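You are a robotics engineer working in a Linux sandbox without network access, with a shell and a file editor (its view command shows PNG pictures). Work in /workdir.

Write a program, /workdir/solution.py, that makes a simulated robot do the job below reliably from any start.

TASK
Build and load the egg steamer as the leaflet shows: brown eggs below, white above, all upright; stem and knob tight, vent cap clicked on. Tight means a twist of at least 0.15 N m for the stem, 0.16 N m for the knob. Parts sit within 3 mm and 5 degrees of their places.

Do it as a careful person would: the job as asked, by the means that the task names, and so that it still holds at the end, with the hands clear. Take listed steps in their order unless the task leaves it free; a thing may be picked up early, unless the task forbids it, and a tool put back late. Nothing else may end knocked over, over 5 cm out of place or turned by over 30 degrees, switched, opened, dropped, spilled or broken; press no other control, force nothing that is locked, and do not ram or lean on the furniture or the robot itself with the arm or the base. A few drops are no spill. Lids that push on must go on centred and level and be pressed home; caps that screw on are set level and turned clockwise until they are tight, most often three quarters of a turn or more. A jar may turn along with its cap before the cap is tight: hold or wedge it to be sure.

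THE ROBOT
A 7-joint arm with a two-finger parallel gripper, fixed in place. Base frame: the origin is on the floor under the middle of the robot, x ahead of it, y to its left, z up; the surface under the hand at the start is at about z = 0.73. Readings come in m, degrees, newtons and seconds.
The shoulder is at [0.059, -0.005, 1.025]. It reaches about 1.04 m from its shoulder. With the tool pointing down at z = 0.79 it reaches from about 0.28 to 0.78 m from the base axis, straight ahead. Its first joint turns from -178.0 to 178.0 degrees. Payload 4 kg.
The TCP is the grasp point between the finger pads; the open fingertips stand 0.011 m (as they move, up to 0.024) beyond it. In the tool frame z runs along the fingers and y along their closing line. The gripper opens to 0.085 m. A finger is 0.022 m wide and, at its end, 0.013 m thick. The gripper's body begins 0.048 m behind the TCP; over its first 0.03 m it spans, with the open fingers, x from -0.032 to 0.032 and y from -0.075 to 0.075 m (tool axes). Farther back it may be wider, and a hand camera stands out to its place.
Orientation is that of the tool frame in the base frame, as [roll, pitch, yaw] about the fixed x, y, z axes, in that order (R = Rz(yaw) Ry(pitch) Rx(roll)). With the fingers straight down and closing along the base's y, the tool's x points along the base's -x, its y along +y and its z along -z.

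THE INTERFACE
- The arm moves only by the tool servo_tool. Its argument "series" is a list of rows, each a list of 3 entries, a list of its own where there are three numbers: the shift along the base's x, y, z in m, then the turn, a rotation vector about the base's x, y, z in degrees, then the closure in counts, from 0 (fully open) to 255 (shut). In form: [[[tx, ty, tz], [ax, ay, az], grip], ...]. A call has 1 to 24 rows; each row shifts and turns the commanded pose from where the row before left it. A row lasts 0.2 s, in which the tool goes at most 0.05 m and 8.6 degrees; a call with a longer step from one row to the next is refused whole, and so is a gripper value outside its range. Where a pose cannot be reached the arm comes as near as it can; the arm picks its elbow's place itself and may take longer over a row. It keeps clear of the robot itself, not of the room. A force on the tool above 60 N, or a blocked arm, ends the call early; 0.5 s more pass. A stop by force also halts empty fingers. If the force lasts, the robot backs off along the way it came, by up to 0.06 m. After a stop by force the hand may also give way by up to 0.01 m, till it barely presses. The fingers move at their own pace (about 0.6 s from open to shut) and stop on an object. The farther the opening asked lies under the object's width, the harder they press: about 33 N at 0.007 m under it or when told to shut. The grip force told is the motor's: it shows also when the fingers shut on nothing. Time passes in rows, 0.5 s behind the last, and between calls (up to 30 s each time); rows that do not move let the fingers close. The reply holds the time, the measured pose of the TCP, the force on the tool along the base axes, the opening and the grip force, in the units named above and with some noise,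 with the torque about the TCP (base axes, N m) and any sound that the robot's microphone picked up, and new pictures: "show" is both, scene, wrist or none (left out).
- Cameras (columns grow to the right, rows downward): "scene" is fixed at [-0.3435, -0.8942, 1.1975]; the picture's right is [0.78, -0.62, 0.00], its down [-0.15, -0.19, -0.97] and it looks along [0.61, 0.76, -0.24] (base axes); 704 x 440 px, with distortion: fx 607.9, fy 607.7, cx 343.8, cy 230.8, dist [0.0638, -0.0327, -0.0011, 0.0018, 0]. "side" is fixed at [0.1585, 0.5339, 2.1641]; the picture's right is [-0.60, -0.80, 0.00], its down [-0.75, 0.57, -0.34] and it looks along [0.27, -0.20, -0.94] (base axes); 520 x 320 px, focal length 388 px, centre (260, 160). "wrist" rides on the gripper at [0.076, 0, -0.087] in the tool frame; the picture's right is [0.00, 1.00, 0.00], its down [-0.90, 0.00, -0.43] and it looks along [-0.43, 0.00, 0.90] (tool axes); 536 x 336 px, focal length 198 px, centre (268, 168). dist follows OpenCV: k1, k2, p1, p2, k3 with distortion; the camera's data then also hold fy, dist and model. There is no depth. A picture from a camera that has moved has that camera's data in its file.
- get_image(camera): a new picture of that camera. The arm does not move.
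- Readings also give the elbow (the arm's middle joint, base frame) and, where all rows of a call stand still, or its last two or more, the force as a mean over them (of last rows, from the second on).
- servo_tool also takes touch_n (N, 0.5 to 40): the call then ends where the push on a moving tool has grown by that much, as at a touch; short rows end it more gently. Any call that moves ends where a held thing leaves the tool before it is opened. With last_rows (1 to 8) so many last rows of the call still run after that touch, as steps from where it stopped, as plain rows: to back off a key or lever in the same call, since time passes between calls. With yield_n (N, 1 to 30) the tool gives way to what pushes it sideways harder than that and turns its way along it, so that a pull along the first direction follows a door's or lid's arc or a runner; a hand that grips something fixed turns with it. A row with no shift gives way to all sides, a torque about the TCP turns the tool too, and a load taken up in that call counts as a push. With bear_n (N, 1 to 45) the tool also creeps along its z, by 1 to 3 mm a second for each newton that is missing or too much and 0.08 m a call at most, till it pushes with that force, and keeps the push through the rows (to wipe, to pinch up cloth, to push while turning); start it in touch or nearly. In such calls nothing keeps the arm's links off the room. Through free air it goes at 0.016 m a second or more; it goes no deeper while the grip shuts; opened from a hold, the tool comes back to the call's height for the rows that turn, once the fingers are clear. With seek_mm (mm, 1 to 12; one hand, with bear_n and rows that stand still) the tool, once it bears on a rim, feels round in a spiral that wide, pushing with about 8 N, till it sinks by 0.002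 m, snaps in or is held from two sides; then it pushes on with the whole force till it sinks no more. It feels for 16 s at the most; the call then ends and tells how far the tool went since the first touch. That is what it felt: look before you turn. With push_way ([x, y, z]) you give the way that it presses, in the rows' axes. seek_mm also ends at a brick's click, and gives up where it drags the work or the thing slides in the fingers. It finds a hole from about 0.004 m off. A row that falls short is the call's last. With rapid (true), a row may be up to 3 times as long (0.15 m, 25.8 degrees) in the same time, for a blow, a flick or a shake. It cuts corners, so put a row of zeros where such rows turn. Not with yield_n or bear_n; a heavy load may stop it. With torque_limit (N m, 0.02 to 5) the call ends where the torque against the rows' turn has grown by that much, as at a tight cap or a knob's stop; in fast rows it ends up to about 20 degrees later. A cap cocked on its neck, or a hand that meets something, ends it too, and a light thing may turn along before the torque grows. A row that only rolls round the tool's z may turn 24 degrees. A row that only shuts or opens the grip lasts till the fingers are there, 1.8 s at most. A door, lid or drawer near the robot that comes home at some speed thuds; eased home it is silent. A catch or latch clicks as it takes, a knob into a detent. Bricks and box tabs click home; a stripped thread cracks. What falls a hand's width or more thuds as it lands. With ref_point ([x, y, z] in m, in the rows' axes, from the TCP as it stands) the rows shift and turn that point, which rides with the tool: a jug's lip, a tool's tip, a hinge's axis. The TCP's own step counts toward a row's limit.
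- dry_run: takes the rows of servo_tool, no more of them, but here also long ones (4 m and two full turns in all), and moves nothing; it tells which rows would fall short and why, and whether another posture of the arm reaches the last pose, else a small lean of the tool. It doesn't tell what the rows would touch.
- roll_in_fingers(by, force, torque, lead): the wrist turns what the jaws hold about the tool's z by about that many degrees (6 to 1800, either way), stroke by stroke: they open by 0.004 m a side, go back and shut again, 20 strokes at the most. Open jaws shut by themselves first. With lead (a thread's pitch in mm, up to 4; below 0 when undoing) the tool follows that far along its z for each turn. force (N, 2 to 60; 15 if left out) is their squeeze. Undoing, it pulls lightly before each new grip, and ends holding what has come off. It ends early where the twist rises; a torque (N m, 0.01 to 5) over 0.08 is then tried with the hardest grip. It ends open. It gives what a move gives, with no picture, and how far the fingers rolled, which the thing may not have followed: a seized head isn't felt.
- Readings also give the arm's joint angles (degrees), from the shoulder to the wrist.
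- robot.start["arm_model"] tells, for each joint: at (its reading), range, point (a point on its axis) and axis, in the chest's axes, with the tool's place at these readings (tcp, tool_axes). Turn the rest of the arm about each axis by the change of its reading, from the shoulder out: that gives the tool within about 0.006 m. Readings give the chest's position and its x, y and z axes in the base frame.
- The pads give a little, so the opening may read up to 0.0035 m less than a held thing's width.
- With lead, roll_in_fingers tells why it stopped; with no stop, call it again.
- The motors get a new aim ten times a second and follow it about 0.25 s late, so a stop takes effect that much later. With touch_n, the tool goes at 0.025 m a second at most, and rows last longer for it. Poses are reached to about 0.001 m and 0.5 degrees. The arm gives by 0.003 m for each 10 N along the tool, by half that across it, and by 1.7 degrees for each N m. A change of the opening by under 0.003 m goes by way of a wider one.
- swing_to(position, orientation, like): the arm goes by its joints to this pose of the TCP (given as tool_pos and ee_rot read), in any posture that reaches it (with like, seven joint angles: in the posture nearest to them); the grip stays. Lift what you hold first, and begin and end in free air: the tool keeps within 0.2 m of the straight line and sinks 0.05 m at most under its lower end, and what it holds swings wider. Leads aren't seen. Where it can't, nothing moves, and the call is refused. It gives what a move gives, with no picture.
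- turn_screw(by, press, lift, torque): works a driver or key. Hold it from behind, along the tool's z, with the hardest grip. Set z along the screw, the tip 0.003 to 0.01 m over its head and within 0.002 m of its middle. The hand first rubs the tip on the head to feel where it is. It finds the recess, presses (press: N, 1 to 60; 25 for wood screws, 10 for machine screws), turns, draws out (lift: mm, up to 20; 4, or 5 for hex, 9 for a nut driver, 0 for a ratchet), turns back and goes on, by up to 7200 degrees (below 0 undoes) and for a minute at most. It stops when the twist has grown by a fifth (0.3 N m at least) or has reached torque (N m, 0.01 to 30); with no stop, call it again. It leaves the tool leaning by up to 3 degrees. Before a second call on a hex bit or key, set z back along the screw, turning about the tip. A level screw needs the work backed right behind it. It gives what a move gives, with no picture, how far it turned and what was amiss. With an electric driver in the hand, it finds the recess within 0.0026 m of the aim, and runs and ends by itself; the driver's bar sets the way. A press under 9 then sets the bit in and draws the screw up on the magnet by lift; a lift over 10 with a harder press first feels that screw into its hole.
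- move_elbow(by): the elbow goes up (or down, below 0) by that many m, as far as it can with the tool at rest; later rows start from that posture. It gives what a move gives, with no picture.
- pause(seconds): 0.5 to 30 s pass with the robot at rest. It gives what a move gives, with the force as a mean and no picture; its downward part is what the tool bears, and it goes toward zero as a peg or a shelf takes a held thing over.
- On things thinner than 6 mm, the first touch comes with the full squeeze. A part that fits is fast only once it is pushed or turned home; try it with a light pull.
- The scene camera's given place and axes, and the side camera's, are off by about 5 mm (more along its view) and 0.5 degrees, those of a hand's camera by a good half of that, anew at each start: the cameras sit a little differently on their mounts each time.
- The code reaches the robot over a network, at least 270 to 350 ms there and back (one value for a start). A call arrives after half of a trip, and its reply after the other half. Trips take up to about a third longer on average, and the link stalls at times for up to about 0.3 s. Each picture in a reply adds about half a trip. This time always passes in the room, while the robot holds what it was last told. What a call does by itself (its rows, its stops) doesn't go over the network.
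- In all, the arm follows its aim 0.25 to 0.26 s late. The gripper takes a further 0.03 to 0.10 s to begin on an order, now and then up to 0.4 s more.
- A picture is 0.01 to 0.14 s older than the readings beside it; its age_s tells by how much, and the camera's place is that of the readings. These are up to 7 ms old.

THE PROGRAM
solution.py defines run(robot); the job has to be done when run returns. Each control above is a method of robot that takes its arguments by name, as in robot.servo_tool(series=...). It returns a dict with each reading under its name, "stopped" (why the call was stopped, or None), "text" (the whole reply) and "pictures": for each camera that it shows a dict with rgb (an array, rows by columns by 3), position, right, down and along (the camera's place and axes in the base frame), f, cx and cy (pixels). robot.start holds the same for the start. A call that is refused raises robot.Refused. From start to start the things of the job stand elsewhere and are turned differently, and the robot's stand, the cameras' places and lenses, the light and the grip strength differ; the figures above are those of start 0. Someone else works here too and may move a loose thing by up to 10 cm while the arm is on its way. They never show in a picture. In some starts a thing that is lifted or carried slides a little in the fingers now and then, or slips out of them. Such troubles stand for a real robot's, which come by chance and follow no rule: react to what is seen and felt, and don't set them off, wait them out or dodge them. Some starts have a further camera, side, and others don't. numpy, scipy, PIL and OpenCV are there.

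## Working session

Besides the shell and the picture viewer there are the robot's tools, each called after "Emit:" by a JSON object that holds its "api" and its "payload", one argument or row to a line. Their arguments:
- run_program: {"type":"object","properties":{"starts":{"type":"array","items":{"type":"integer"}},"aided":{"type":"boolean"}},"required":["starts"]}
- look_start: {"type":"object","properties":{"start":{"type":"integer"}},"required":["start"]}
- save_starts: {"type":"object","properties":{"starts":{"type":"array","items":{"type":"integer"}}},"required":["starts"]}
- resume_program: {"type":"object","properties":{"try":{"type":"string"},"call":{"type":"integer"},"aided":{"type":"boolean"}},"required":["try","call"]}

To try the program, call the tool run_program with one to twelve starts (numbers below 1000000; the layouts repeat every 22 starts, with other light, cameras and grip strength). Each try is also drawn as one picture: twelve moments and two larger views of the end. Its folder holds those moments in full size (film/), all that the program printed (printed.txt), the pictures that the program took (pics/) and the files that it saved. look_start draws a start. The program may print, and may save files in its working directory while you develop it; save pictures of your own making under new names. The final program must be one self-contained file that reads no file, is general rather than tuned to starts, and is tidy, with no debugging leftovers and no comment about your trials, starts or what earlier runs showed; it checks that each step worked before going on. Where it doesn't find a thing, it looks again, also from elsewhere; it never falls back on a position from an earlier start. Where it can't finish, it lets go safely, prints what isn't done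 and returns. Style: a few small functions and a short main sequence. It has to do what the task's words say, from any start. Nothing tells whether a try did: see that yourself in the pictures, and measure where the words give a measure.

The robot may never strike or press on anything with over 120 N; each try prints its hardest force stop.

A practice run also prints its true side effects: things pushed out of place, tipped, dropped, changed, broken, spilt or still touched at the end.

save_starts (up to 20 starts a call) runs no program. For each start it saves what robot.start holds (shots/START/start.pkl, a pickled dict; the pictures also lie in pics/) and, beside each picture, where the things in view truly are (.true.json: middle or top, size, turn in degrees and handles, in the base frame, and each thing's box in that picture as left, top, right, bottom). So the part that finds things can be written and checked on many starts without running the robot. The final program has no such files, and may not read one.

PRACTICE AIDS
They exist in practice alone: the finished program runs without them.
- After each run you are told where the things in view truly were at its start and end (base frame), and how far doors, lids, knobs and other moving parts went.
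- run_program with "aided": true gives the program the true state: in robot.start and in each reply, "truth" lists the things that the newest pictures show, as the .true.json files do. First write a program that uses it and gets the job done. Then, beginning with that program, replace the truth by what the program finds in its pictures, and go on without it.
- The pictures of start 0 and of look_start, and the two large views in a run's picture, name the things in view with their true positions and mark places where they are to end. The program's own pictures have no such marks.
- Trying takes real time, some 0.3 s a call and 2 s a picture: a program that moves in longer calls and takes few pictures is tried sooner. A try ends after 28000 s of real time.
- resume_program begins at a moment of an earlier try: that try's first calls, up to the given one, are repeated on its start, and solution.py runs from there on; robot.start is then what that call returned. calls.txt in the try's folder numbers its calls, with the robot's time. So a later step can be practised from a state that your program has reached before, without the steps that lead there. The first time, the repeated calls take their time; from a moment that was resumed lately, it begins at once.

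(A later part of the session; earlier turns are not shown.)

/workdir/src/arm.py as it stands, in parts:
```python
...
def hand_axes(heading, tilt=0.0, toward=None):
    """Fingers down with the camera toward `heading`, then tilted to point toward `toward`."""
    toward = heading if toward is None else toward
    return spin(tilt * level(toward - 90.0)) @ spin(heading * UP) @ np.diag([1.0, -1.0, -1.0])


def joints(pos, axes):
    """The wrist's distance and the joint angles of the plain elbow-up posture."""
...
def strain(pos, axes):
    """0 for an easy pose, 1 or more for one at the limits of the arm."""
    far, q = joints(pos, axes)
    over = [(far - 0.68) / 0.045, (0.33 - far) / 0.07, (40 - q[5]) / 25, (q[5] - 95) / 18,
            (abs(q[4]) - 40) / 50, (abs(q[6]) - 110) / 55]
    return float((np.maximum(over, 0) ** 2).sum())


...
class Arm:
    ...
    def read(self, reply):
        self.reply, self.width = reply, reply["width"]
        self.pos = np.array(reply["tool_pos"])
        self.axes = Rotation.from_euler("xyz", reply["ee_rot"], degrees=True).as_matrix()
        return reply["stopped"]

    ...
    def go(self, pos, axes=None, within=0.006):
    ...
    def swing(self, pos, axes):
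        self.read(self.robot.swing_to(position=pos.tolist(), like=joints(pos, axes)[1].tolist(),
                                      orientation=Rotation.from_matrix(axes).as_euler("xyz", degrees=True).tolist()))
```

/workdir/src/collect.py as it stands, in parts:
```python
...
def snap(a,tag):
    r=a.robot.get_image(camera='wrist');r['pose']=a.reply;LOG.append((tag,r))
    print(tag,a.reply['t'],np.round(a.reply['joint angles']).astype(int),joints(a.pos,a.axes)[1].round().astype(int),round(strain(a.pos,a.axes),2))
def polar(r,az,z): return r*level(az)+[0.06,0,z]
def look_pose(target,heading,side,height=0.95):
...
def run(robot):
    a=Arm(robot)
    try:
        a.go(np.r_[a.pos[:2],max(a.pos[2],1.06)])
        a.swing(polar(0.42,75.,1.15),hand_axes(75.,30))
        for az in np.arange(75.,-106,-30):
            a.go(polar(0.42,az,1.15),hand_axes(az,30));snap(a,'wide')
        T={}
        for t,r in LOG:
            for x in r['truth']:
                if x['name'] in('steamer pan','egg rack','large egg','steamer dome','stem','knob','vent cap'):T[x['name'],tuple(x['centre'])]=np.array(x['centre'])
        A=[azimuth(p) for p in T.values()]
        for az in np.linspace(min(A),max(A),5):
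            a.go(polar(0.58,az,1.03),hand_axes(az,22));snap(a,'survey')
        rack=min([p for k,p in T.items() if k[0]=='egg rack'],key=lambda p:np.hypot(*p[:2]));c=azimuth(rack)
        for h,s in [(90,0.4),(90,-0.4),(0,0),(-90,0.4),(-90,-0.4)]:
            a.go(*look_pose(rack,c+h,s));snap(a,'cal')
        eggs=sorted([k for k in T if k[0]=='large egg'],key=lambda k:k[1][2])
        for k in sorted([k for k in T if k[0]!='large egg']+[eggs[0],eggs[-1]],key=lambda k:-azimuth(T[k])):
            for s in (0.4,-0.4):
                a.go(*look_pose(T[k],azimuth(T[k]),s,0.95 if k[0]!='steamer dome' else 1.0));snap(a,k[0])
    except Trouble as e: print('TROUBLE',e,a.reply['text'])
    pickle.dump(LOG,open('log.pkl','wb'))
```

Emit:
{"api": "run_program", "payload": {
  "starts": [22,23,24,25,26,27,28,29,30,31,32],
  "aided": true
}}

```text
start 22: the program ran to its end; ended at 53 s after 28 calls; force stops 0; side effects: none; picture: runs/014_start22/film.png
truly, at the start (base frame, m): steamer pan middle [0.513, 0.086, 0.757], turned -91.0 degrees; egg rack middle [0.704, 0.484, 0.741], turned 83.0 degrees; egg rack middle [0.723, 0.237, 0.741], turned -92.0 degrees; large egg middle [0.471, 0.464, 0.765], turned -90.0 degrees; large egg middle [0.471, 0.401, 0.765], turned -90.0 degrees; large egg middle [0.471, 0.338, 0.765], turned -90.0 degrees; large egg middle [0.471, 0.275, 0.765], turned -90.0 degrees; large egg middle [0.493, 0.522, 0.758], turned -179.0 degrees; large egg middle [0.535, 0.401, 0.765], turned -90.0 degrees; large egg middle [0.409, 0.496, 0.758], turned 82.0 degrees; large egg middle [0.535, 0.275, 0.765], turned -90.0 degrees; steamer dome middle [0.693, -0.197, 0.81], turned -113.0 degrees; stem middle [0.446, -0.108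, 0.769], turned -54.0 degrees; knob middle [0.652, 0.037, 0.74], turned -69.0 degrees; vent cap middle [0.527, -0.177, 0.737], turned 175.0 degrees; egg holder middle [0.503, 0.37, 0.74], turned -90.0 degrees
truly, at the end (base frame, m): steamer pan middle [0.513, 0.086, 0.757], turned -91.0 degrees; egg rack middle [0.704, 0.484, 0.741], turned 83.0 degrees; egg rack middle [0.723, 0.237, 0.741], turned -92.0 degrees; large egg middle [0.471, 0.464, 0.765], turned -90.0 degrees; large egg middle [0.471, 0.401, 0.765], turned -90.0 degrees; large egg middle [0.471, 0.338, 0.765], turned -90.0 degrees; large egg middle [0.471, 0.275, 0.765], turned -90.0 degrees; large egg middle [0.493, 0.522, 0.758], turned -179.0 degrees; large egg middle [0.535, 0.401, 0.765], turned -90.0 degrees; large egg middle [0.409, 0.496, 0.758], turned 82.0 degrees; large egg middle [0.535, 0.275, 0.765], turned -90.0 degrees; steamer dome middle [0.693, -0.197, 0.81], turned -113.0 degrees; stem middle [0.446, -0.108, 0.769], turned -54.0 degrees; knob middle [0.652, 0.037, 0.74], turned -69.0 degrees; vent cap middle [0.527, -0.177, 0.737], turned 175.0 degrees; egg holder middle [0.503, 0.37, 0.74], turned -90.0 degrees
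wide 10.2 [ 72  -7  -3 101   0  55   0] [ 75  -7   0 101   0  55   0] 0.0
wide 13.7 [ 56  -7  10 101   1  56  -1] [ 44  -6   0 101   1  56   1] 0.0
wide 17.1 [ 45  -8  26 102   6  56  -6] [ 15  -7   0 101   0  56   0] 0.0
wide 20.6 [ 32 -10  39 102  12  56 -11] [-15  -7   0 101   0  56   0] 0.0
wide 24.1 [ 18 -14  49 103  19  57 -18] [-46  -7   0 102   1  55   1] 0.0
wide 27.6 [  1 -18  55 102  28  61 -26] [-74  -7   0 101  -1  56  -1] 0.0
wide 31.1 [-18 -24  58 102  36  66 -34] [-105   -6    0  101    0   56    0] 0.0
survey 39.5 [117 -37 111  86  47  62 -34] [-21  23   0  85   0  50  -1] 0.0
survey 42.3 [136 -39 108  86  49  64 -35] [-2 23  0 84  0 51  0] 0.0
survey 45.3 [154 -39 106  86  51  64 -35] [17 23  0 85  0 51  0] 0.0
survey 48.2 [173 -40 105  86  52  65 -36] [36 23  0 85  0 50  0] 0.0
TROUBLE the arm did not reach a pose t: 52.7
tool_pos: [0.5034, 0.3753, 1.0322]
ee_rot: [-179.9, -22.3, 39.8]
contact_force: [0.1, -0.3, 0.1]
moment: [0.03, -0.03, 0.0]
width: 0.0854
finger_force: 0.1
joint angles: [175.7, -47.0, 94.2, 86.1, 61.6, 72.7, -42.5]
elbow: [0.3643, -0.0131, 1.314]
out of reach, approached as far as the arm can: row 1 (row 1: joint 1 at its end (1 is at the shoulder); short by 0.015 m and 2.0 degrees)
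joints allow a turn about the tool's z of: [130.0, -220.0]
chest position: [0.0001, -0.0, 1.0249]
chest axes: [[1.0, 0.0, 0.0], [0.0, 1.0, 0.0], [0.0, 0.0, 1.0]]

start 23: the program ran to its end; ended at 52 s after 28 calls; force stops 0; side effects: none; picture: runs/014_start23/film.png
truly, at the start (base frame, m): steamer pan middle [0.563, 0.116, 0.757], turned -94.0 degrees; egg rack middle [0.816, 0.478, 0.741], turned -30.0 degrees; egg rack middle [0.786, 0.233, 0.741], turned -92.0 degrees; large egg middle [0.471, 0.588, 0.758], turned -90.0 degrees; large egg middle [0.46, 0.45, 0.758], turned -179.0 degrees; large egg middle [0.548, 0.385, 0.765], turned -96.0 degrees; large egg middle [0.541, 0.322, 0.765], turned -96.0 degrees; large egg middle [0.539, 0.606, 0.758], turned 113.0 degrees; large egg middle [0.641, 0.582, 0.758], turned 0.0 degrees; large egg middle [0.611, 0.378, 0.765], turned -96.0 degrees; large egg middle [0.444, 0.53, 0.751], turned 79.0 degrees; steamer dome middle [0.71, -0.146, 0.81], turned -7.0 degrees; stem middle [0.738, 0.008, 0.769], turned -150.0 degrees; knob middle [0.524, -0.058, 0.74], turned -152.0 degrees; vent cap middle [0.555, -0.133, 0.737], turned -52.0 degrees
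truly, at the end (base frame, m): steamer pan middle [0.563, 0.116, 0.757], turned -94.0 degrees; egg rack middle [0.816, 0.478, 0.741], turned -30.0 degrees; egg rack middle [0.786, 0.233, 0.741], turned -92.0 degrees; large egg middle [0.471, 0.588, 0.758], turned -90.0 degrees; large egg middle [0.46, 0.45, 0.758], turned -179.0 degrees; large egg middle [0.548, 0.385, 0.765], turned -96.0 degrees; large egg middle [0.541, 0.322, 0.765], turned -96.0 degrees; large egg middle [0.539, 0.606, 0.758], turned 113.0 degrees; large egg middle [0.641, 0.582, 0.758], turned 0.0 degrees; large egg middle [0.611, 0.378, 0.765], turned -96.0 degrees; large egg middle [0.444, 0.53, 0.751], turned 79.0 degrees; steamer dome middle [0.71, -0.146, 0.81], turned -7.0 degrees; stem middle [0.738, 0.008, 0.769], turned -150.0 degrees; knob middle [0.524, -0.058, 0.74], turned -152.0 degrees; vent cap middle [0.555, -0.133, 0.737], turned -52.0 degrees; egg holder middle [0.583, 0.413, 0.74], turned -96.0 degrees
wide 10.7 [ 71  -6  -4 101  -1  56   1] [ 75  -7   0 101   0  56   0] 0.0
wide 14.2 [ 55  -7   9 101   2  56  -1] [ 45  -6   0 101   0  56   0] 0.0
wide 17.6 [ 44  -8  25 102   6  56  -5] [ 15  -7   0 101   1  56   1] 0.0
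wide 20.9 [ 31 -10  38 102  11  56 -10] [-15  -6   0 101   0  56   1] 0.0
wide 24.3 [ 17 -14  49 103  20  58 -19] [-45  -7   0 101   0  55  -1] 0.0
wide 27.7 [  1 -18  55 103  28  60 -26] [-75  -7   0 101   0  55   0] 0.0
wide 31.1 [-17 -24  59 102  37  66 -34] [-105   -6    0  100    0   56    0] 0.0
survey 39.7 [123 -37 110  86  47  62 -34] [-15  23   0  85   0  50   0] 0.0
survey 42.4 [140 -38 108  86  49  63 -34] [ 2 23  0 84  0 50  0] 0.0
survey 45.0 [157 -39 107  86  50  64 -35] [20 23  0 85  0 51  0] 0.0
survey 47.5 [175 -40 106  86  52  64 -37] [38 23  0 84  0 50  0] 0.0
TROUBLE the arm did not reach a pose t: 51.7
tool_pos: [0.5, 0.3772, 1.0308]
ee_rot: [-179.3, -22.3, 40.2]
contact_force: [-0.7, 0.2, 0.1]
moment: [0.05, -0.03, -0.03]
width: 0.0851
finger_force: 0.1
joint angles: [175.4, -48.1, 92.6, 86.6, 62.6, 73.1, -43.0]
elbow: [0.3695, -0.0135, 1.3116]
out of reach, approached as far as the arm can: row 1 (row 1: joint 1 at its end (1 is at the shoulder); short by 0.007 m and 1.0 degrees)
joints allow a turn about the tool's z of: [130.0, -220.0]
chest position: [0.0001, 0.0001, 1.0249]
chest axes: [[1.0, 0.0, 0.0], [0.0, 1.0, 0.0], [0.0, 0.0, 1.0]]

start 24: the program ran to its end; ended at 51 s after 28 calls; force stops 0; side effects: none; picture: runs/014_start24/film.png
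truly, at the start (base frame, m): steamer pan middle [0.538, 0.08, 0.757], turned -90.0 degrees; egg rack middle [0.8, 0.421, 0.741], turned -9.0 degrees; egg rack middle [0.713, 0.215, 0.741], turned -90.0 degrees; large egg middle [0.392, 0.437, 0.758], turned 167.0 degrees; large egg middle [0.481, 0.382, 0.765], turned -85.0 degrees; large egg middle [0.411, 0.247, 0.758], turned -96.0 degrees; large egg middle [0.493, 0.257, 0.765], turned -85.0 degrees; large egg middle [0.541, 0.527, 0.758], turned -120.0 degrees; large egg middle [0.545, 0.388, 0.765], turned -85.0 degrees; large egg middle [0.551, 0.325, 0.765], turned -85.0 degrees; large egg middle [0.557, 0.263, 0.765], turned -85.0 degrees; steamer dome middle [0.621, -0.185, 0.81], turned -123.0 degrees; stem middle [0.441, -0.23, 0.769], turned 34.0 degrees; knob middle [0.404, 0.004, 0.74], turned -89.0 degrees; vent cap middle [0.44, -0.124, 0.737], turned 11.0 degrees; egg holder middle [0.516, 0.354, 0.74], turned -85.0 degrees
truly, at the end (base frame, m): steamer pan middle [0.538, 0.08, 0.757], turned -90.0 degrees; egg rack middle [0.8, 0.421, 0.741], turned -9.0 degrees; egg rack middle [0.713, 0.215, 0.741], turned -90.0 degrees; large egg middle [0.392, 0.437, 0.758], turned 167.0 degrees; large egg middle [0.481, 0.382, 0.765], turned -85.0 degrees; large egg middle [0.411, 0.247, 0.758], turned -96.0 degrees; large egg middle [0.493, 0.257, 0.765], turned -85.0 degrees; large egg middle [0.541, 0.527, 0.758], turned -120.0 degrees; large egg middle [0.545, 0.388, 0.765], turned -85.0 degrees; large egg middle [0.551, 0.325, 0.765], turned -85.0 degrees; large egg middle [0.557, 0.263, 0.765], turned -85.0 degrees; steamer dome middle [0.621, -0.185, 0.81], turned -123.0 degrees; stem middle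 [0.441, -0.23, 0.769], turned 34.0 degrees; knob middle [0.404, 0.004, 0.74], turned -89.0 degrees; vent cap middle [0.44, -0.124, 0.737], turned 11.0 degrees; egg holder middle [0.516, 0.354, 0.74], turned -85.0 degrees
wide 10.0 [ 72  -6  -3 101  -1  55   1] [ 75  -7   0 101   0  56   0] 0.0
wide 13.3 [ 56  -7  10 101   2  56  -2] [ 45  -6   0 101   0  56   0] 0.0
wide 16.6 [ 44  -8  25 102   6  56  -6] [ 15  -7   0 101   0  55   0] 0.0
wide 20.1 [ 32 -10  39 102  12  56 -11] [-15  -6   0 101   0  56   0] 0.0
wide 23.3 [ 17 -14  49 102  19  58 -18] [-45  -7   0 101   0  56   0] 0.0
wide 26.6 [  2 -18  56 102  28  61 -26] [-75  -7   0 101   0  55   0] 0.0
wide 29.8 [-18 -24  58 102  37  66 -35] [-105   -7    0  101    0   56    0] 0.0
survey 37.1 [107 -38 110  86  47  62 -33] [-31  23   0  84   0  51   0] 0.0
survey 39.9 [128 -38 109  86  49  63 -35] [-10  23   0  84   0  51  -1] 0.0
survey 43.0 [148 -39 107  86  50  64 -35] [11 23  0 85  0 51  1] 0.0
survey 46.0 [168 -40 105  86  52  65 -37] [32 23  0 85  0 50  0] 0.0
TROUBLE the arm did not reach a pose t: 50.4
tool_pos: [0.5039, 0.3742, 1.0312]
ee_rot: [-179.8, -22.5, 39.8]
contact_force: [0.4, -0.4, -0.1]
moment: [-0.02, 0.0, 0.03]
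width: 0.0853
finger_force: 0.0
joint angles: [175.3, -49.5, 90.7, 86.6, 64.8, 75.1, -44.2]
elbow: [0.3741, -0.0136, 1.303]
out of reach, approached as far as the arm can: row 1 (row 1: joint 1 at its end (1 is at the shoulder); short by 0.013 m and 1.0 degrees)
joints allow a turn about the tool's z of: [130.0, -220.0]
chest position: [0.0001, -0.0, 1.0246]
chest axes: [[1.0, 0.0, 0.0], [0.0, 1.0, 0.0], [0.0, 0.0, 1.0]]

start 25: the program ran to its end; ended at 51 s after 28 calls; force stops 0; side effects: none; picture: runs/014_start25/film.png
truly, at the start (base frame, m): steamer pan middle [0.488, 0.13, 0.757], turned -90.0 degrees; egg rack middle [0.714, 0.526, 0.741], turned 120.0 degrees; egg rack middle [0.669, 0.261, 0.741], turned -89.0 degrees; large egg middle [0.429, 0.504, 0.765], turned -91.0 degrees; large egg middle [0.515, 0.587, 0.758], turned 40.0 degrees; large egg middle [0.428, 0.378, 0.765], turned -91.0 degrees; large egg middle [0.427, 0.315, 0.765], turned -91.0 degrees; large egg middle [0.359, 0.42, 0.758], turned 2.0 degrees; large egg middle [0.492, 0.441, 0.765], turned -91.0 degrees; large egg middle [0.492, 0.378, 0.765], turned -91.0 degrees; large egg middle [0.491, 0.315, 0.765], turned -91.0 degrees; steamer dome middle [0.596, -0.17, 0.81], turned 180.0 degrees; stem middle [0.36, 0.032, 0.769], turned 69.0 degrees; knob middle [0.409, -0.121, 0.74], turned -1.0 degrees; vent cap middle [0.534, -0.036, 0.737], turned -129.0 degrees; egg holder middle [0.46, 0.41, 0.74], turned -91.0 degrees
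truly, at the end (base frame, m): steamer pan middle [0.488, 0.13, 0.757], turned -90.0 degrees; egg rack middle [0.714, 0.526, 0.741], turned 120.0 degrees; egg rack middle [0.669, 0.261, 0.741], turned -89.0 degrees; large egg middle [0.429, 0.504, 0.765], turned -91.0 degrees; large egg middle [0.515, 0.587, 0.758], turned 40.0 degrees; large egg middle [0.428, 0.378, 0.765], turned -91.0 degrees; large egg middle [0.427, 0.315, 0.765], turned -91.0 degrees; large egg middle [0.359, 0.42, 0.758], turned 2.0 degrees; large egg middle [0.492, 0.441, 0.765], turned -91.0 degrees; large egg middle [0.492, 0.378, 0.765], turned -91.0 degrees; large egg middle [0.491, 0.315, 0.765], turned -91.0 degrees; steamer dome middle [0.596, -0.17, 0.81], turned 180.0 degrees; stem middle [0.36, 0.032, 0.769], turned 69.0 degrees; knob middle [0.409, -0.121, 0.74], turned -1.0 degrees; vent cap middle [0.534, -0.036, 0.737], turned -129.0 degrees; egg holder middle [0.46, 0.41, 0.74], turned -91.0 degrees
wide 10.4 [ 71  -7  -3 101  -1  56   1] [ 75  -7   0 101   0  56   0] 0.0
wide 13.7 [ 56  -7   9 101   2  56  -2] [ 45  -6   0 101   0  56   0] 0.0
wide 17.0 [ 44  -8  25 102   6  56  -6] [ 15  -7   0 101   0  55   0] 0.0
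wide 20.2 [ 32 -10  38 102  12  57 -11] [-15  -7   0 101   0  56   0] 0.0
wide 23.5 [ 17 -13  49 102  19  58 -17] [-45  -7   0 101   0  55   0] 0.0
wide 26.8 [  2 -18  56 102  28  61 -26] [-75  -6   0 101   0  56   0] 0.0
wide 30.2 [-18 -24  58 102  36  65 -34] [-105   -6    0  101    0   56    0] 0.0
survey 38.3 [119 -37 110  86  48  62 -34] [-19  23   0  85  -1  50  -1] 0.0
survey 41.0 [136 -38 108  86  49  63 -34] [-1 23  0 84  1 51  1] 0.0
survey 43.6 [156 -39 108  86  50  64 -36] [18 23  0 84 -1 50 -1] 0.0
survey 46.4 [172 -40 105  86  51  65 -36] [36 23  0 84  1 51  1] 0.0
TROUBLE the arm did not reach a pose t: 50.5
tool_pos: [0.5027, 0.3762, 1.0332]
ee_rot: [-179.6, -22.7, 40.1]
contact_force: [-0.1, -0.8, 0.6]
moment: [-0.03, 0.01, 0.0]
width: 0.0849
finger_force: 0.1
joint angles: [175.3, -49.2, 90.8, 86.5, 64.4, 74.7, -43.7]
elbow: [0.3757, -0.0108, 1.305]
out of reach, approached as far as the arm can: row 1 (row 1: joint 1 at its end (1 is at the shoulder); short by 0.014 m and 1.0 degrees)
joints allow a turn about the tool's z of: [130.0, -220.0]
chest position: [-0.0001, -0.0001, 1.0249]
chest axes: [[1.0, 0.0, 0.0], [0.0, 1.0, 0.0], [0.0, 0.0, 1.0]]

start 26: the program ran to its end; ended at 49 s after 28 calls; force stops 0; side effects: none; picture: runs/014_start26/film.png
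truly, at the start (base frame, m): steamer pan middle [0.519, 0.094, 0.757], turned -88.0 degrees; egg rack middle [0.722, 0.45, 0.741], turned 70.0 degrees; egg rack middle [0.751, 0.115, 0.741], turned -93.0 degrees; large egg middle [0.471, 0.464, 0.765], turned -90.0 degrees; large egg middle [0.412, 0.475, 0.758], turned -176.0 degrees; large egg middle [0.471, 0.338, 0.765], turned -90.0 degrees; large egg middle [0.471, 0.275, 0.765], turned -90.0 degrees; large egg middle [0.533, 0.536, 0.758], turned -97.0 degrees; large egg middle [0.535, 0.401, 0.765], turned -90.0 degrees; large egg middle [0.398, 0.341, 0.758], turned 108.0 degrees; large egg middle [0.535, 0.275, 0.765], turned -90.0 degrees; steamer dome middle [0.69, -0.178, 0.81], turned 106.0 degrees; stem middle [0.491, -0.088, 0.769], turned 39.0 degrees; knob middle [0.547, -0.115, 0.74], turned 2.0 degrees; vent cap middle [0.448, -0.178, 0.737], turned 175.0 degrees; egg holder middle [0.503, 0.37, 0.74], turned -90.0 degrees
truly, at the end (base frame, m): steamer pan middle [0.519, 0.094, 0.757], turned -88.0 degrees; egg rack middle [0.722, 0.45, 0.741], turned 70.0 degrees; egg rack middle [0.751, 0.115, 0.741], turned -93.0 degrees; large egg middle [0.471, 0.464, 0.765], turned -90.0 degrees; large egg middle [0.412, 0.475, 0.758], turned -176.0 degrees; large egg middle [0.471, 0.338, 0.765], turned -90.0 degrees; large egg middle [0.471, 0.275, 0.765], turned -90.0 degrees; large egg middle [0.533, 0.536, 0.758], turned -97.0 degrees; large egg middle [0.535, 0.401, 0.765], turned -90.0 degrees; large egg middle [0.398, 0.341, 0.758], turned 108.0 degrees; large egg middle [0.535, 0.275, 0.765], turned -90.0 degrees; steamer dome middle [0.69, -0.178, 0.81], turned 106.0 degrees; stem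 middle [0.491, -0.088, 0.769], turned 39.0 degrees; knob middle [0.547, -0.115, 0.74], turned 2.0 degrees; vent cap middle [0.448, -0.178, 0.737], turned 175.0 degrees; egg holder middle [0.503, 0.37, 0.74], turned -90.0 degrees
wide 8.7 [ 70  -6  -4 101  -1  56   1] [ 75  -6   0 101   0  56   0] 0.0
wide 12.0 [ 55  -7   9 101   1  56  -1] [ 45  -7   0 101   1  56   0] 0.0
wide 15.4 [ 44  -8  25 102   6  56  -5] [ 15  -6   0 101   0  56   0] 0.0
wide 18.7 [ 31 -10  38 102  12  56 -11] [-15  -7   0 101   0  55   0] 0.0
wide 22.1 [ 17 -14  49 103  19  57 -18] [-45  -7   0 101   0  55   0] 0.0
wide 25.4 [  1 -19  56 102  28  61 -26] [-75  -6   0 101   0  56   1] 0.0
wide 28.7 [-18 -24  57 102  37  66 -36] [-104   -7    0  101    0   56   -1] 0.0
survey 36.4 [114 -37 110  86  47  62 -33] [-24  23   0  84   0  51   0] 0.0
survey 39.1 [133 -38 108  86  49  63 -34] [-5 23  0 84  0 51  0] 0.0
survey 41.8 [151 -39 106  86  50  64 -35] [14 23  0 85  0 50  1] 0.0
survey 44.7 [171 -40 106  87  52  64 -36] [34 23  0 85  0 50  0] 0.0
TROUBLE the arm did not reach a pose t: 49.0
tool_pos: [0.5033, 0.3762, 1.031]
ee_rot: [-179.5, -22.7, 39.9]
contact_force: [-0.6, 0.8, 0.1]
moment: [0.0, 0.03, 0.01]
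width: 0.0853
finger_force: 0.0
joint angles: [175.3, -49.5, 90.7, 86.7, 64.8, 74.7, -44.2]
elbow: [0.3775, -0.0138, 1.3032]
out of reach, approached as far as the arm can: row 1 (row 1: joint 1 at its end (1 is at the shoulder); short by 0.013 m and 1.0 degrees)
joints allow a turn about the tool's z of: [130.0, -220.0]
chest position: [0.0001, -0.0, 1.0248]
chest axes: [[1.0, 0.0, 0.0], [0.0, 1.0, 0.0], [0.0, 0.0, 1.0]]

start 27: the program ran to its end; ended at 52 s after 27 calls; force stops 0; side effects: none; picture: runs/014_start27/film.png
truly, at the start (base frame, m): steamer pan middle [0.431, 0.089, 0.757], turned -91.0 degrees; egg rack middle [0.622, 0.424, 0.741], turned 68.0 degrees; egg rack middle [0.652, 0.203, 0.741], turned -91.0 degrees; large egg middle [0.386, 0.456, 0.765], turned -87.0 degrees; large egg middle [0.39, 0.393, 0.765], turned -87.0 degrees; large egg middle [0.393, 0.33, 0.765], turned -87.0 degrees; large egg middle [0.31, 0.302, 0.758], turned -137.0 degrees; large egg middle [0.45, 0.459, 0.765], turned -87.0 degrees; large egg middle [0.453, 0.396, 0.765], turned -87.0 degrees; large egg middle [0.449, 0.53, 0.758], turned -2.0 degrees; large egg middle [0.46, 0.27, 0.765], turned -87.0 degrees; steamer dome middle [0.583, -0.168, 0.81], turned 90.0 degrees; stem middle [0.367, -0.258, 0.769], turned 80.0 degrees; knob middle [0.372, -0.14, 0.74], turned -3.0 degrees; vent cap middle [0.504, -0.296, 0.737], turned 31.0 degrees; leaflet middle [0.859, 0.145, 0.863], turned -91.0 degrees
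truly, at the end (base frame, m): steamer pan middle [0.431, 0.089, 0.757], turned -91.0 degrees; egg rack middle [0.622, 0.424, 0.741], turned 68.0 degrees; egg rack middle [0.652, 0.203, 0.741], turned -91.0 degrees; large egg middle [0.386, 0.456, 0.765], turned -87.0 degrees; large egg middle [0.39, 0.393, 0.765], turned -87.0 degrees; large egg middle [0.393, 0.33, 0.765], turned -87.0 degrees; large egg middle [0.31, 0.302, 0.758], turned -137.0 degrees; large egg middle [0.45, 0.459, 0.765], turned -87.0 degrees; large egg middle [0.453, 0.396, 0.765], turned -87.0 degrees; large egg middle [0.449, 0.53, 0.758], turned -2.0 degrees; large egg middle [0.46, 0.27, 0.765], turned -87.0 degrees; steamer dome middle [0.583, -0.168, 0.81], turned 90.0 degrees; stem middle [0.367, -0.258, 0.769], turned 80.0 degrees; knob middle [0.372, -0.14, 0.74], turned -3.0 degrees; vent cap middle [0.504, -0.296, 0.737], turned 31.0 degrees; egg holder middle [0.423, 0.363, 0.74], turned -87.0 degrees
wide 11.5 [ 73  -6  -2 101  -1  56   1] [ 75  -6   0 101   0  56   0] 0.0
wide 14.8 [ 57  -7  11 102   2  55  -1] [ 45  -7   0 101   0  55   1] 0.0
wide 18.2 [ 46  -8  26 102   6  56  -6] [ 15  -6   0 101   0  56   0] 0.0
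wide 21.6 [ 32 -10  38 102  13  57 -12] [-15  -7   0 101  -1  56  -1] 0.0
wide 25.0 [ 18 -13  50 102  18  58 -17] [-45  -6   0 101   1  56   1] 0.0
wide 28.5 [  2 -19  56 102  28  61 -26] [-75  -7   0 101   0  56   1] 0.0
wide 31.9 [-18 -24  58 103  37  65 -35] [-105   -7    0  101    0   56    0] 0.0
survey 37.9 [ 99 -37 111  86  47  62 -33] [-39  23   0  84  -1  51  -1] 0.0
survey 40.9 [121 -38 109  86  48  63 -34] [-16  23   0  85   0  51   0] 0.0
survey 43.9 [144 -40 106  86  51  64 -36] [ 7 23  0 85  0 50  0] 0.0
survey 46.9 [167 -40 104  86  52  66 -37] [31 23  0 84  0 51  0] 0.0
TROUBLE the arm did not reach a pose t: 51.7
tool_pos: [0.4997, 0.3763, 1.0313]
ee_rot: [-179.4, -22.3, 40.3]
contact_force: [1.2, 0.7, -0.1]
moment: [0.01, 0.0, 0.02]
width: 0.0851
finger_force: 0.0
joint angles: [175.3, -49.2, 90.9, 86.7, 64.0, 74.6, -43.7]
elbow: [0.3748, -0.0138, 1.3055]
out of reach, approached as far as the arm can: row 1 (row 1: joint 1 at its end (1 is at the shoulder); short by 0.014 m and 1.0 degrees)
joints allow a turn about the tool's z of: [130.0, -220.0]
chest position: [-0.0, -0.0, 1.0247]
chest axes: [[1.0, 0.0, 0.0], [0.0, 1.0, 0.0], [0.0, 0.0, 1.0]]

start 28: the program ran to its end; ended at 51 s after 28 calls; force stops 0; side effects: none; picture: runs/014_start28/film.png
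truly, at the start (base frame, m): steamer pan middle [0.474, 0.112, 0.757], turned -84.0 degrees; egg rack middle [0.684, 0.508, 0.741], turned -91.0 degrees; egg rack middle [0.686, 0.221, 0.741], turned -91.0 degrees; large egg middle [0.47, 0.582, 0.758], turned 103.0 degrees; large egg middle [0.622, 0.367, 0.758], turned -127.0 degrees; large egg middle [0.421, 0.389, 0.765], turned -90.0 degrees; large egg middle [0.362, 0.308, 0.758], turned 33.0 degrees; large egg middle [0.549, 0.554, 0.758], turned -14.0 degrees; large egg middle [0.354, 0.534, 0.758], turned 145.0 degrees; large egg middle [0.485, 0.389, 0.765], turned -90.0 degrees; large egg middle [0.485, 0.326, 0.765], turned -90.0 degrees; steamer dome middle [0.688, -0.153, 0.81], turned 82.0 degrees; stem middle [0.408, -0.057, 0.769], turned 44.0 degrees; knob middle [0.381, -0.175, 0.74], turned 96.0 degrees; vent cap middle [0.455, -0.183, 0.737], turned 129.0 degrees; blue dishcloth middle [0.586, -0.369, 0.753]
truly, at the end (base frame, m): steamer pan middle [0.474, 0.112, 0.757], turned -84.0 degrees; egg rack middle [0.684, 0.508, 0.741], turned -91.0 degrees; egg rack middle [0.686, 0.221, 0.741], turned -91.0 degrees; large egg middle [0.47, 0.582, 0.758], turned 103.0 degrees; large egg middle [0.622, 0.367, 0.758], turned -127.0 degrees; large egg middle [0.421, 0.389, 0.765], turned -90.0 degrees; large egg middle [0.362, 0.308, 0.758], turned 33.0 degrees; large egg middle [0.549, 0.554, 0.758], turned -14.0 degrees; large egg middle [0.354, 0.534, 0.758], turned 145.0 degrees; large egg middle [0.485, 0.389, 0.765], turned -90.0 degrees; large egg middle [0.485, 0.326, 0.765], turned -90.0 degrees; steamer dome middle [0.688, -0.153, 0.81], turned 82.0 degrees; stem middle [0.408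, -0.057, 0.769], turned 44.0 degrees; knob middle [0.381, -0.175, 0.74], turned 96.0 degrees; vent cap middle [0.455, -0.183, 0.737], turned 129.0 degrees; egg holder middle [0.453, 0.42, 0.74], turned -90.0 degrees
wide 11.3 [ 68  -6  -5 101  -2  55   2] [ 75  -7   0 101   1  56   1] 0.0
wide 14.6 [ 57  -7  11 101   2  55  -2] [ 45  -7   0 101   0  55   0] 0.0
wide 17.9 [ 46  -8  26 102   6  56  -6] [ 15  -7   0 101   0  56   0] 0.0
wide 21.1 [ 32 -10  39 102  12  56 -11] [-15  -7   0 101   0  56   0] 0.0
wide 24.4 [ 17 -14  48 102  20  58 -18] [-45  -7   0 101  -1  55   0] 0.0
wide 27.6 [  2 -18  56 102  28  61 -26] [-75  -6   0 101   0  56   0] 0.0
wide 30.9 [-18 -24  58 102  37  65 -34] [-105   -6    0  101    1   55    1] 0.0
survey 38.3 [110 -37 110  86  48  62 -34] [-28  23   0  84   0  50   0] 0.0
survey 41.1 [131 -39 108  86  49  63 -35] [-6 23  0 85  0 50  0] 0.0
survey 44.0 [154 -40 106  86  51  65 -36] [17 23  0 84 -1 51  0] 0.0
survey 47.0 [176 -41 105  86  52  66 -37] [39 23  0 84  0 51  0] 0.0
TROUBLE the arm did not reach a pose t: 51.0
tool_pos: [0.5003, 0.3769, 1.0312]
ee_rot: [-179.6, -22.4, 40.4]
contact_force: [-0.6, 0.0, 0.7]
moment: [0.05, -0.05, -0.01]
width: 0.0852
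finger_force: 0.1
joint angles: [175.4, -48.3, 92.2, 86.6, 63.0, 73.6, -43.0]
elbow: [0.3691, -0.014, 1.3071]
out of reach, approached as far as the arm can: row 1 (row 1: joint 1 at its end (1 is at the shoulder); short by 0.005 m and 0.0 degrees)
joints allow a turn about the tool's z of: [130.0, -220.0]
chest position: [0.0, -0.0, 1.0249]
chest axes: [[1.0, 0.0, 0.0], [0.0, 1.0, 0.0], [0.0, 0.0, 1.0]]

start 29: the program ran to its end; ended at 51 s after 28 calls; force stops 0; side effects: none; picture: runs/014_start29/film.png
truly, at the start (base frame, m): steamer pan middle [0.459, 0.107, 0.757], turned -93.0 degrees; egg rack middle [0.776, 0.486, 0.741], turned -83.0 degrees; egg rack middle [0.663, 0.265, 0.741], turned -90.0 degrees; large egg middle [0.421, 0.514, 0.765], turned -90.0 degrees; large egg middle [0.421, 0.451, 0.765], turned -90.0 degrees; large egg middle [0.361, 0.494, 0.758], turned -172.0 degrees; large egg middle [0.421, 0.325, 0.765], turned -90.0 degrees; large egg middle [0.597, 0.463, 0.751], turned -79.0 degrees; large egg middle [0.434, 0.591, 0.758], turned 156.0 degrees; large egg middle [0.609, 0.555, 0.758], turned -148.0 degrees; large egg middle [0.485, 0.325, 0.765], turned -90.0 degrees; steamer dome middle [0.615, -0.151, 0.81], turned -163.0 degrees; stem middle [0.617, 0.108, 0.769], turned -34.0 degrees; knob middle [0.449, -0.16, 0.74], turned -9.0 degrees; vent cap middle [0.398, -0.068, 0.737], turned -163.0 degrees; egg holder middle [0.453, 0.42, 0.74], turned -90.0 degrees
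truly, at the end (base frame, m): steamer pan middle [0.459, 0.107, 0.757], turned -93.0 degrees; egg rack middle [0.776, 0.486, 0.741], turned -83.0 degrees; egg rack middle [0.663, 0.265, 0.741], turned -90.0 degrees; large egg middle [0.421, 0.514, 0.765], turned -90.0 degrees; large egg middle [0.421, 0.451, 0.765], turned -90.0 degrees; large egg middle [0.361, 0.494, 0.758], turned -172.0 degrees; large egg middle [0.421, 0.325, 0.765], turned -90.0 degrees; large egg middle [0.597, 0.463, 0.751], turned -79.0 degrees; large egg middle [0.434, 0.591, 0.758], turned 156.0 degrees; large egg middle [0.609, 0.555, 0.758], turned -148.0 degrees; large egg middle [0.485, 0.325, 0.765], turned -90.0 degrees; steamer dome middle [0.615, -0.151, 0.81], turned -163.0 degrees; stem middle [0.617, 0.108, 0.769], turned -34.0 degrees; knob middle [0.449, -0.16, 0.74], turned -9.0 degrees; vent cap middle [0.398, -0.068, 0.737], turned -163.0 degrees; egg holder middle [0.453, 0.42, 0.74], turned -90.0 degrees
wide 9.0 [ 71  -6  -3 101  -1  56   1] [ 75  -6   0 101   0  56   0] 0.0
wide 12.4 [ 55  -7   9 102   2  55  -1] [ 45  -7   0 101   0  55   1] 0.0
wide 15.9 [ 44  -8  25 101   6  56  -6] [ 15  -7   0 100   0  56   0] 0.0
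wide 19.4 [ 31 -10  38 103  12  56 -11] [-15  -7   0 102   0  55   0] 0.0
wide 22.8 [ 17 -13  49 102  18  58 -17] [-45  -6   0 101   1  56   1] 0.0
wide 26.4 [  0 -19  55 103  28  61 -26] [-75  -7   0 102   0  55   0] 0.0
wide 29.9 [-18 -24  59 102  36  66 -34] [-105   -6    0  100    0   56   -1] 0.0
survey 38.0 [116 -37 110  86  48  62 -34] [-22  23   0  85   0  50  -1] 0.0
survey 40.8 [135 -38 108  87  49  63 -35] [-2 23  0 85  0 50  0] 0.0
survey 43.8 [156 -39 107  86  50  64 -36] [18 23  0 84  0 51  0] 0.0
survey 46.7 [176 -41 105  85  52  66 -36] [38 23  0 84  0 51  0] 0.0
TROUBLE the arm did not reach a pose t: 50.7
tool_pos: [0.4994, 0.3769, 1.0328]
ee_rot: [-179.5, -22.3, 40.6]
contact_force: [-0.4, -0.2, 0.5]
moment: [-0.02, -0.02, -0.01]
width: 0.0853
finger_force: 0.1
joint angles: [175.4, -48.7, 91.3, 86.5, 63.4, 74.3, -43.0]
elbow: [0.3719, -0.0096, 1.3051]
out of reach, approached as far as the arm can: row 1 (row 1: joint 1 at its end (1 is at the shoulder); short by 0.009 m and 1.0 degrees)
joints allow a turn about the tool's z of: [130.0, -220.0]
chest position: [-0.0, 0.0, 1.0247]
chest axes: [[1.0, 0.0, 0.0], [0.0, 1.0, 0.0], [0.0, 0.0, 1.0]]

start 30: the program ran to its end; ended at 49 s after 26 calls; force stops 0; side effects: none; picture: runs/014_start30/film.png
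truly, at the start (base frame, m): steamer pan middle [0.532, 0.195, 0.757], turned -89.0 degrees; egg rack middle [0.725, 0.528, 0.741], turned -15.0 degrees; egg rack middle [0.713, 0.315, 0.741], turned -90.0 degrees; large egg middle [0.393, 0.609, 0.758], turned 165.0 degrees; large egg middle [0.471, 0.501, 0.765], turned -90.0 degrees; large egg middle [0.471, 0.438, 0.765], turned -90.0 degrees; large egg middle [0.471, 0.375, 0.765], turned -90.0 degrees; large egg middle [0.578, 0.631, 0.758], turned 178.0 degrees; large egg middle [0.507, 0.621, 0.758], turned -91.0 degrees; large egg middle [0.535, 0.438, 0.765], turned -90.0 degrees; large egg middle [0.535, 0.375, 0.765], turned -90.0 degrees; steamer dome middle [0.691, -0.104, 0.81], turned -83.0 degrees; stem middle [0.546, 0.031, 0.769], turned 161.0 degrees; knob middle [0.666, 0.058, 0.74], turned 29.0 degrees; vent cap middle [0.433, -0.039, 0.737], turned -141.0 degrees; egg holder middle [0.503, 0.47, 0.74], turned -90.0 degrees
truly, at the end (base frame, m): steamer pan middle [0.532, 0.195, 0.757], turned -89.0 degrees; egg rack middle [0.725, 0.528, 0.741], turned -15.0 degrees; egg rack middle [0.713, 0.315, 0.741], turned -90.0 degrees; large egg middle [0.393, 0.609, 0.758], turned 165.0 degrees; large egg middle [0.471, 0.501, 0.765], turned -90.0 degrees; large egg middle [0.471, 0.438, 0.765], turned -90.0 degrees; large egg middle [0.471, 0.375, 0.765], turned -90.0 degrees; large egg middle [0.578, 0.631, 0.758], turned 178.0 degrees; large egg middle [0.507, 0.621, 0.758], turned -91.0 degrees; large egg middle [0.535, 0.438, 0.765], turned -90.0 degrees; large egg middle [0.535, 0.375, 0.765], turned -90.0 degrees; steamer dome middle [0.691, -0.104, 0.81], turned -83.0 degrees;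 stem middle [0.546, 0.031, 0.769], turned 161.0 degrees; knob middle [0.666, 0.058, 0.74], turned 29.0 degrees; vent cap middle [0.433, -0.039, 0.737], turned -141.0 degrees; egg holder middle [0.503, 0.47, 0.74], turned -90.0 degrees
wide 10.2 [ 71  -6  -3 101  -1  55   2] [ 75  -7   0 101   0  55   1] 0.0
wide 13.5 [ 55  -7   9 101   2  56  -1] [ 45  -7   0 101   0  56   0] 0.0
wide 16.9 [ 43  -8  24 102   6  56  -5] [ 15  -6   0 101   0  55   0] 0.0
wide 20.2 [ 31 -10  38 102  11  57 -11] [-15  -6   0 101   0  56   0] 0.0
wide 23.6 [ 17 -14  49 102  19  58 -17] [-45  -7   0 101   1  55   1] 0.0
wide 26.9 [  1 -18  56 102  28  61 -26] [-75  -6   0 101   0  56   0] 0.0
wide 30.2 [-18 -24  58 102  37  66 -34] [-105   -7    0  101   -1   56   -1] 0.0
survey 39.0 [129 -37 110  86  47  62 -33] [-9 23  0 85  0 51  0] 0.0
survey 41.6 [146 -38 109  86  49  62 -34] [ 8 23  0 85  0 50  0] 0.0
survey 44.1 [163 -39 106  86  50  65 -34] [26 23  0 84  0 51  1] 0.0
TROUBLE the arm did not reach a pose t: 49.1
tool_pos: [0.5015, 0.3743, 1.0347]
ee_rot: [-179.8, -22.4, 39.9]
contact_force: [0.1, -0.7, 0.3]
moment: [-0.06, -0.01, -0.04]
width: 0.0851
finger_force: 0.0
joint angles: [175.3, -47.2, 93.1, 86.3, 61.9, 73.2, -42.7]
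elbow: [0.3653, -0.0116, 1.3144]
out of reach, approached as far as the arm can: row 1 (row 1: joint 1 at its end (1 is at the shoulder); short by 0.018 m and 2.0 degrees)
joints allow a turn about the tool's z of: [130.0, -220.0]
chest position: [0.0002, 0.0001, 1.0245]
chest axes: [[1.0, 0.0, 0.0], [0.0, 1.0, 0.0], [0.0, 0.0, 1.0]]

start 31: the program ran to its end; ended at 50 s after 28 calls; force stops 0; side effects: none; picture: runs/014_start31/film.png
truly, at the start (base frame, m): steamer pan middle [0.521, 0.132, 0.757], turned -91.0 degrees; egg rack middle [0.758, 0.522, 0.741], turned 90.0 degrees; egg rack middle [0.726, 0.261, 0.741], turned -96.0 degrees; large egg middle [0.538, 0.592, 0.758], turned 19.0 degrees; large egg middle [0.461, 0.446, 0.765], turned -92.0 degrees; large egg middle [0.459, 0.383, 0.765], turned -92.0 degrees; large egg middle [0.457, 0.32, 0.765], turned -92.0 degrees; large egg middle [0.437, 0.599, 0.758], turned 25.0 degrees; large egg middle [0.525, 0.444, 0.765], turned -92.0 degrees; large egg middle [0.523, 0.381, 0.765], turned -92.0 degrees; large egg middle [0.62, 0.479, 0.758], turned -94.0 degrees; steamer dome middle [0.694, -0.131, 0.81], turned -161.0 degrees; stem middle [0.767, 0.078, 0.769], turned -151.0 degrees; knob middle [0.505, -0.114, 0.74], turned 6.0 degrees; vent cap middle [0.454, -0.061, 0.737], turned -37.0 degrees; egg holder middle [0.492, 0.413, 0.74], turned -92.0 degrees
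truly, at the end (base frame, m): steamer pan middle [0.521, 0.132, 0.757], turned -91.0 degrees; egg rack middle [0.758, 0.522, 0.741], turned 90.0 degrees; egg rack middle [0.726, 0.261, 0.741], turned -96.0 degrees; large egg middle [0.538, 0.592, 0.758], turned 19.0 degrees; large egg middle [0.461, 0.446, 0.765], turned -92.0 degrees; large egg middle [0.459, 0.383, 0.765], turned -92.0 degrees; large egg middle [0.457, 0.32, 0.765], turned -92.0 degrees; large egg middle [0.437, 0.599, 0.758], turned 25.0 degrees; large egg middle [0.525, 0.444, 0.765], turned -92.0 degrees; large egg middle [0.523, 0.381, 0.765], turned -92.0 degrees; large egg middle [0.62, 0.479, 0.758], turned -94.0 degrees; steamer dome middle [0.694, -0.131, 0.81], turned -161.0 degrees; stem middle [0.767, 0.078, 0.769], turned -151.0 degrees; knob middle [0.505, -0.114, 0.74], turned 6.0 degrees; vent cap middle [0.454, -0.061, 0.737], turned -37.0 degrees; egg holder middle [0.492, 0.413, 0.74], turned -92.0 degrees
wide 9.9 [ 69  -6  -5 101  -1  55   1] [ 75  -7   0 101   0  55  -1] 0.0
wide 13.2 [ 58  -7  12 101   2  56  -2] [ 45  -7   0 101   0  56   0] 0.0
wide 16.5 [ 43  -8  24 102   6  56  -6] [ 15  -7   0 101   0  56   0] 0.0
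wide 19.8 [ 31 -10  38 102  11  56 -10] [-15  -6   0 101   1  56   1] 0.0
wide 23.1 [ 16 -14  48 103  19  57 -18] [-45  -7   0 102   0  55   0] 0.0
wide 26.5 [  1 -18  56 102  28  61 -26] [-75  -7   0 101   0  55   0] 0.0
wide 29.8 [-18 -24  58 102  37  66 -34] [-105   -7    0  101    0   56    0] 0.0
survey 38.3 [124 -37 111  86  47  62 -33] [-14  23   0  84   0  51   0] 0.0
survey 41.0 [141 -38 108  86  49  64 -34] [ 4 23  0 84  0 51  0] 0.0
survey 43.7 [159 -39 107  87  50  63 -35] [22 23  0 85  0 50  0] 0.0
survey 46.5 [175 -45  98  86  58  70 -40] [40 23  0 84  0 51  0] 0.0
TROUBLE the arm did not reach a pose t: 50.3
tool_pos: [0.5035, 0.3747, 1.0316]
ee_rot: [-179.9, -22.1, 40.1]
contact_force: [-0.6, -0.3, 0.1]
moment: [-0.01, -0.02, 0.01]
width: 0.0851
finger_force: 0.0
joint angles: [175.6, -49.3, 91.1, 86.0, 64.3, 75.4, -43.5]
elbow: [0.3759, -0.0099, 1.305]
out of reach, approached as far as the arm can: row 1 (row 1: joint 1 at its end (1 is at the shoulder); short by 0.013 m and 1.0 degrees)
joints allow a turn about the tool's z of: [130.0, -220.0]
chest position: [0.0001, -0.0001, 1.0249]
chest axes: [[1.0, 0.0, 0.0], [0.0, 1.0, 0.0], [0.0, 0.0, 1.0]]

start 32: the program ran to its end; ended at 48 s after 27 calls; force stops 0; side effects: none; picture: runs/014_start32/film.png
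truly, at the start (base frame, m): steamer pan middle [0.438, 0.08, 0.757], turned -90.0 degrees; egg rack middle [0.556, 0.401, 0.741], turned -89.0 degrees; egg rack middle [0.613, 0.215, 0.741], turned -90.0 degrees; large egg middle [0.351, 0.443, 0.765], turned -91.0 degrees; large egg middle [0.35, 0.38, 0.765], turned -91.0 degrees; large egg middle [0.35, 0.317, 0.765], turned -91.0 degrees; large egg middle [0.338, 0.534, 0.758], turned 39.0 degrees; large egg middle [0.57, 0.539, 0.758], turned -28.0 degrees; large egg middle [0.414, 0.379, 0.765], turned -91.0 degrees; large egg middle [0.413, 0.538, 0.758], turned 146.0 degrees; large egg middle [0.413, 0.253, 0.765], turned -91.0 degrees; steamer dome middle [0.571, -0.166, 0.81], turned 82.0 degrees; stem middle [0.396, -0.223, 0.769], turned -34.0 degrees; knob middle [0.4, -0.282, 0.74], turned 16.0 degrees; vent cap middle [0.319, -0.116, 0.737], turned 32.0 degrees; egg holder middle [0.382, 0.348, 0.74], turned -91.0 degrees
truly, at the end (base frame, m): steamer pan middle [0.438, 0.08, 0.757], turned -90.0 degrees; egg rack middle [0.556, 0.401, 0.741], turned -89.0 degrees; egg rack middle [0.613, 0.215, 0.741], turned -90.0 degrees; large egg middle [0.351, 0.443, 0.765], turned -91.0 degrees; large egg middle [0.35, 0.38, 0.765], turned -91.0 degrees; large egg middle [0.35, 0.317, 0.765], turned -91.0 degrees; large egg middle [0.338, 0.534, 0.758], turned 39.0 degrees; large egg middle [0.57, 0.539, 0.758], turned -28.0 degrees; large egg middle [0.414, 0.379, 0.765], turned -91.0 degrees; large egg middle [0.413, 0.538, 0.758], turned 146.0 degrees; large egg middle [0.413, 0.253, 0.765], turned -91.0 degrees; steamer dome middle [0.571, -0.166, 0.81], turned 82.0 degrees; stem middle [0.396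, -0.223, 0.769], turned -34.0 degrees; knob middle [0.4, -0.282, 0.74], turned 16.0 degrees; vent cap middle [0.319, -0.116, 0.737], turned 32.0 degrees; egg holder middle [0.382, 0.348, 0.74], turned -91.0 degrees
wide 8.2 [ 71  -6  -3 101   0  56   1] [ 75  -7   0 101   0  56   0] 0.0
wide 11.4 [ 56  -7  10 101   1  55  -1] [ 45  -6   0 101   1  55   1] 0.0
wide 14.7 [ 43  -8  24 102   6  56  -6] [ 15  -6   0 101   0  56   0] 0.0
wide 18.0 [ 32 -10  38 102  12  56 -10] [-15  -7   0 101   0  56   0] 0.0
wide 21.3 [ 17 -13  49 102  18  58 -17] [-45  -6   0 101   0  55   0] 0.0
wide 24.6 [  1 -18  56 102  27  61 -26] [-75  -6   0 101  -1  56   0] 0.0
wide 27.9 [-19 -24  57 103  37  65 -35] [-105   -7    0  101    0   55   -1] 0.0
survey 34.0 [ 98 -37 110  86  47  62 -33] [-40  23   0  85   0  50   0] 0.0
survey 37.1 [123 -39 108  86  50  63 -35] [-14  23   0  85   0  50   0] 0.0
survey 40.2 [148 -40 106  86  51  65 -36] [11 23  0 84  0 51  0] 0.0
survey 43.2 [174 -41 104  86  53  66 -37] [37 23  0 84  0 51  0] 0.0
TROUBLE the arm did not reach a pose t: 47.4
tool_pos: [0.5039, 0.3738, 1.0305]
ee_rot: [-179.7, -22.2, 39.9]
contact_force: [0.0, 0.7, -0.3]
moment: [-0.01, -0.03, -0.01]
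width: 0.0854
finger_force: 0.1
joint angles: [175.3, -49.2, 91.3, 86.4, 64.1, 74.8, -43.5]
elbow: [0.3754, -0.0113, 1.3056]
out of reach, approached as far as the arm can: row 1 (row 1: joint 1 at its end (1 is at the shoulder); short by 0.009 m and 1.0 degrees)
joints allow a turn about the tool's z of: [130.0, -220.0]
chest position: [0.0001, -0.0001, 1.0247]
chest axes: [[1.0, 0.0, 0.0], [0.0, 1.0, 0.0], [0.0, 0.0, 1.0]]
```

```bash
cd /workdir && python3 - <<'E'
s=open('src/collect.py').read()
s=s.replace("""    print(tag,a.reply['t'],np.round(a.reply['joint angles']).astype(int),joints(a.pos,a.axes)[1].round().astype(int),round(strain(a.pos,a.axes),2))
""","""    r['note']=(tag,a.reply['t'],np.round(a.reply['joint angles']).astype(int),joints(a.pos,a.axes)[1].round().astype(int),round(strain(a.pos,a.axes),2))
def travel(a,p,R):
    a.go(p,R)
    if abs(a.reply['joint angles'][2])>30:a.swing(p,R)
""")
s=s.replace("        a.swing(polar(0.42,75.,1.15),hand_axes(75.,30))\n","")
s=s.replace("a.go(polar(0.42,az,1.15),hand_axes(az,30))","a.swing(polar(0.45,az,1.15),hand_axes(az,27))")
s=s.replace("a.go(polar(0.58","travel(a,polar(0.58").replace("a.go(*look_pose","travel(a,*look_pose")
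s=s.replace("print('TROUBLE',e,a.reply['text'])","print('TROUBLE',e,a.reply['text'][-420:-120])")
open('src/collect.py','w').write(s)
E
cat src/arm.py src/collect.py > solution.py; rm -rf runs/014_*
```

```text
(no output)
```

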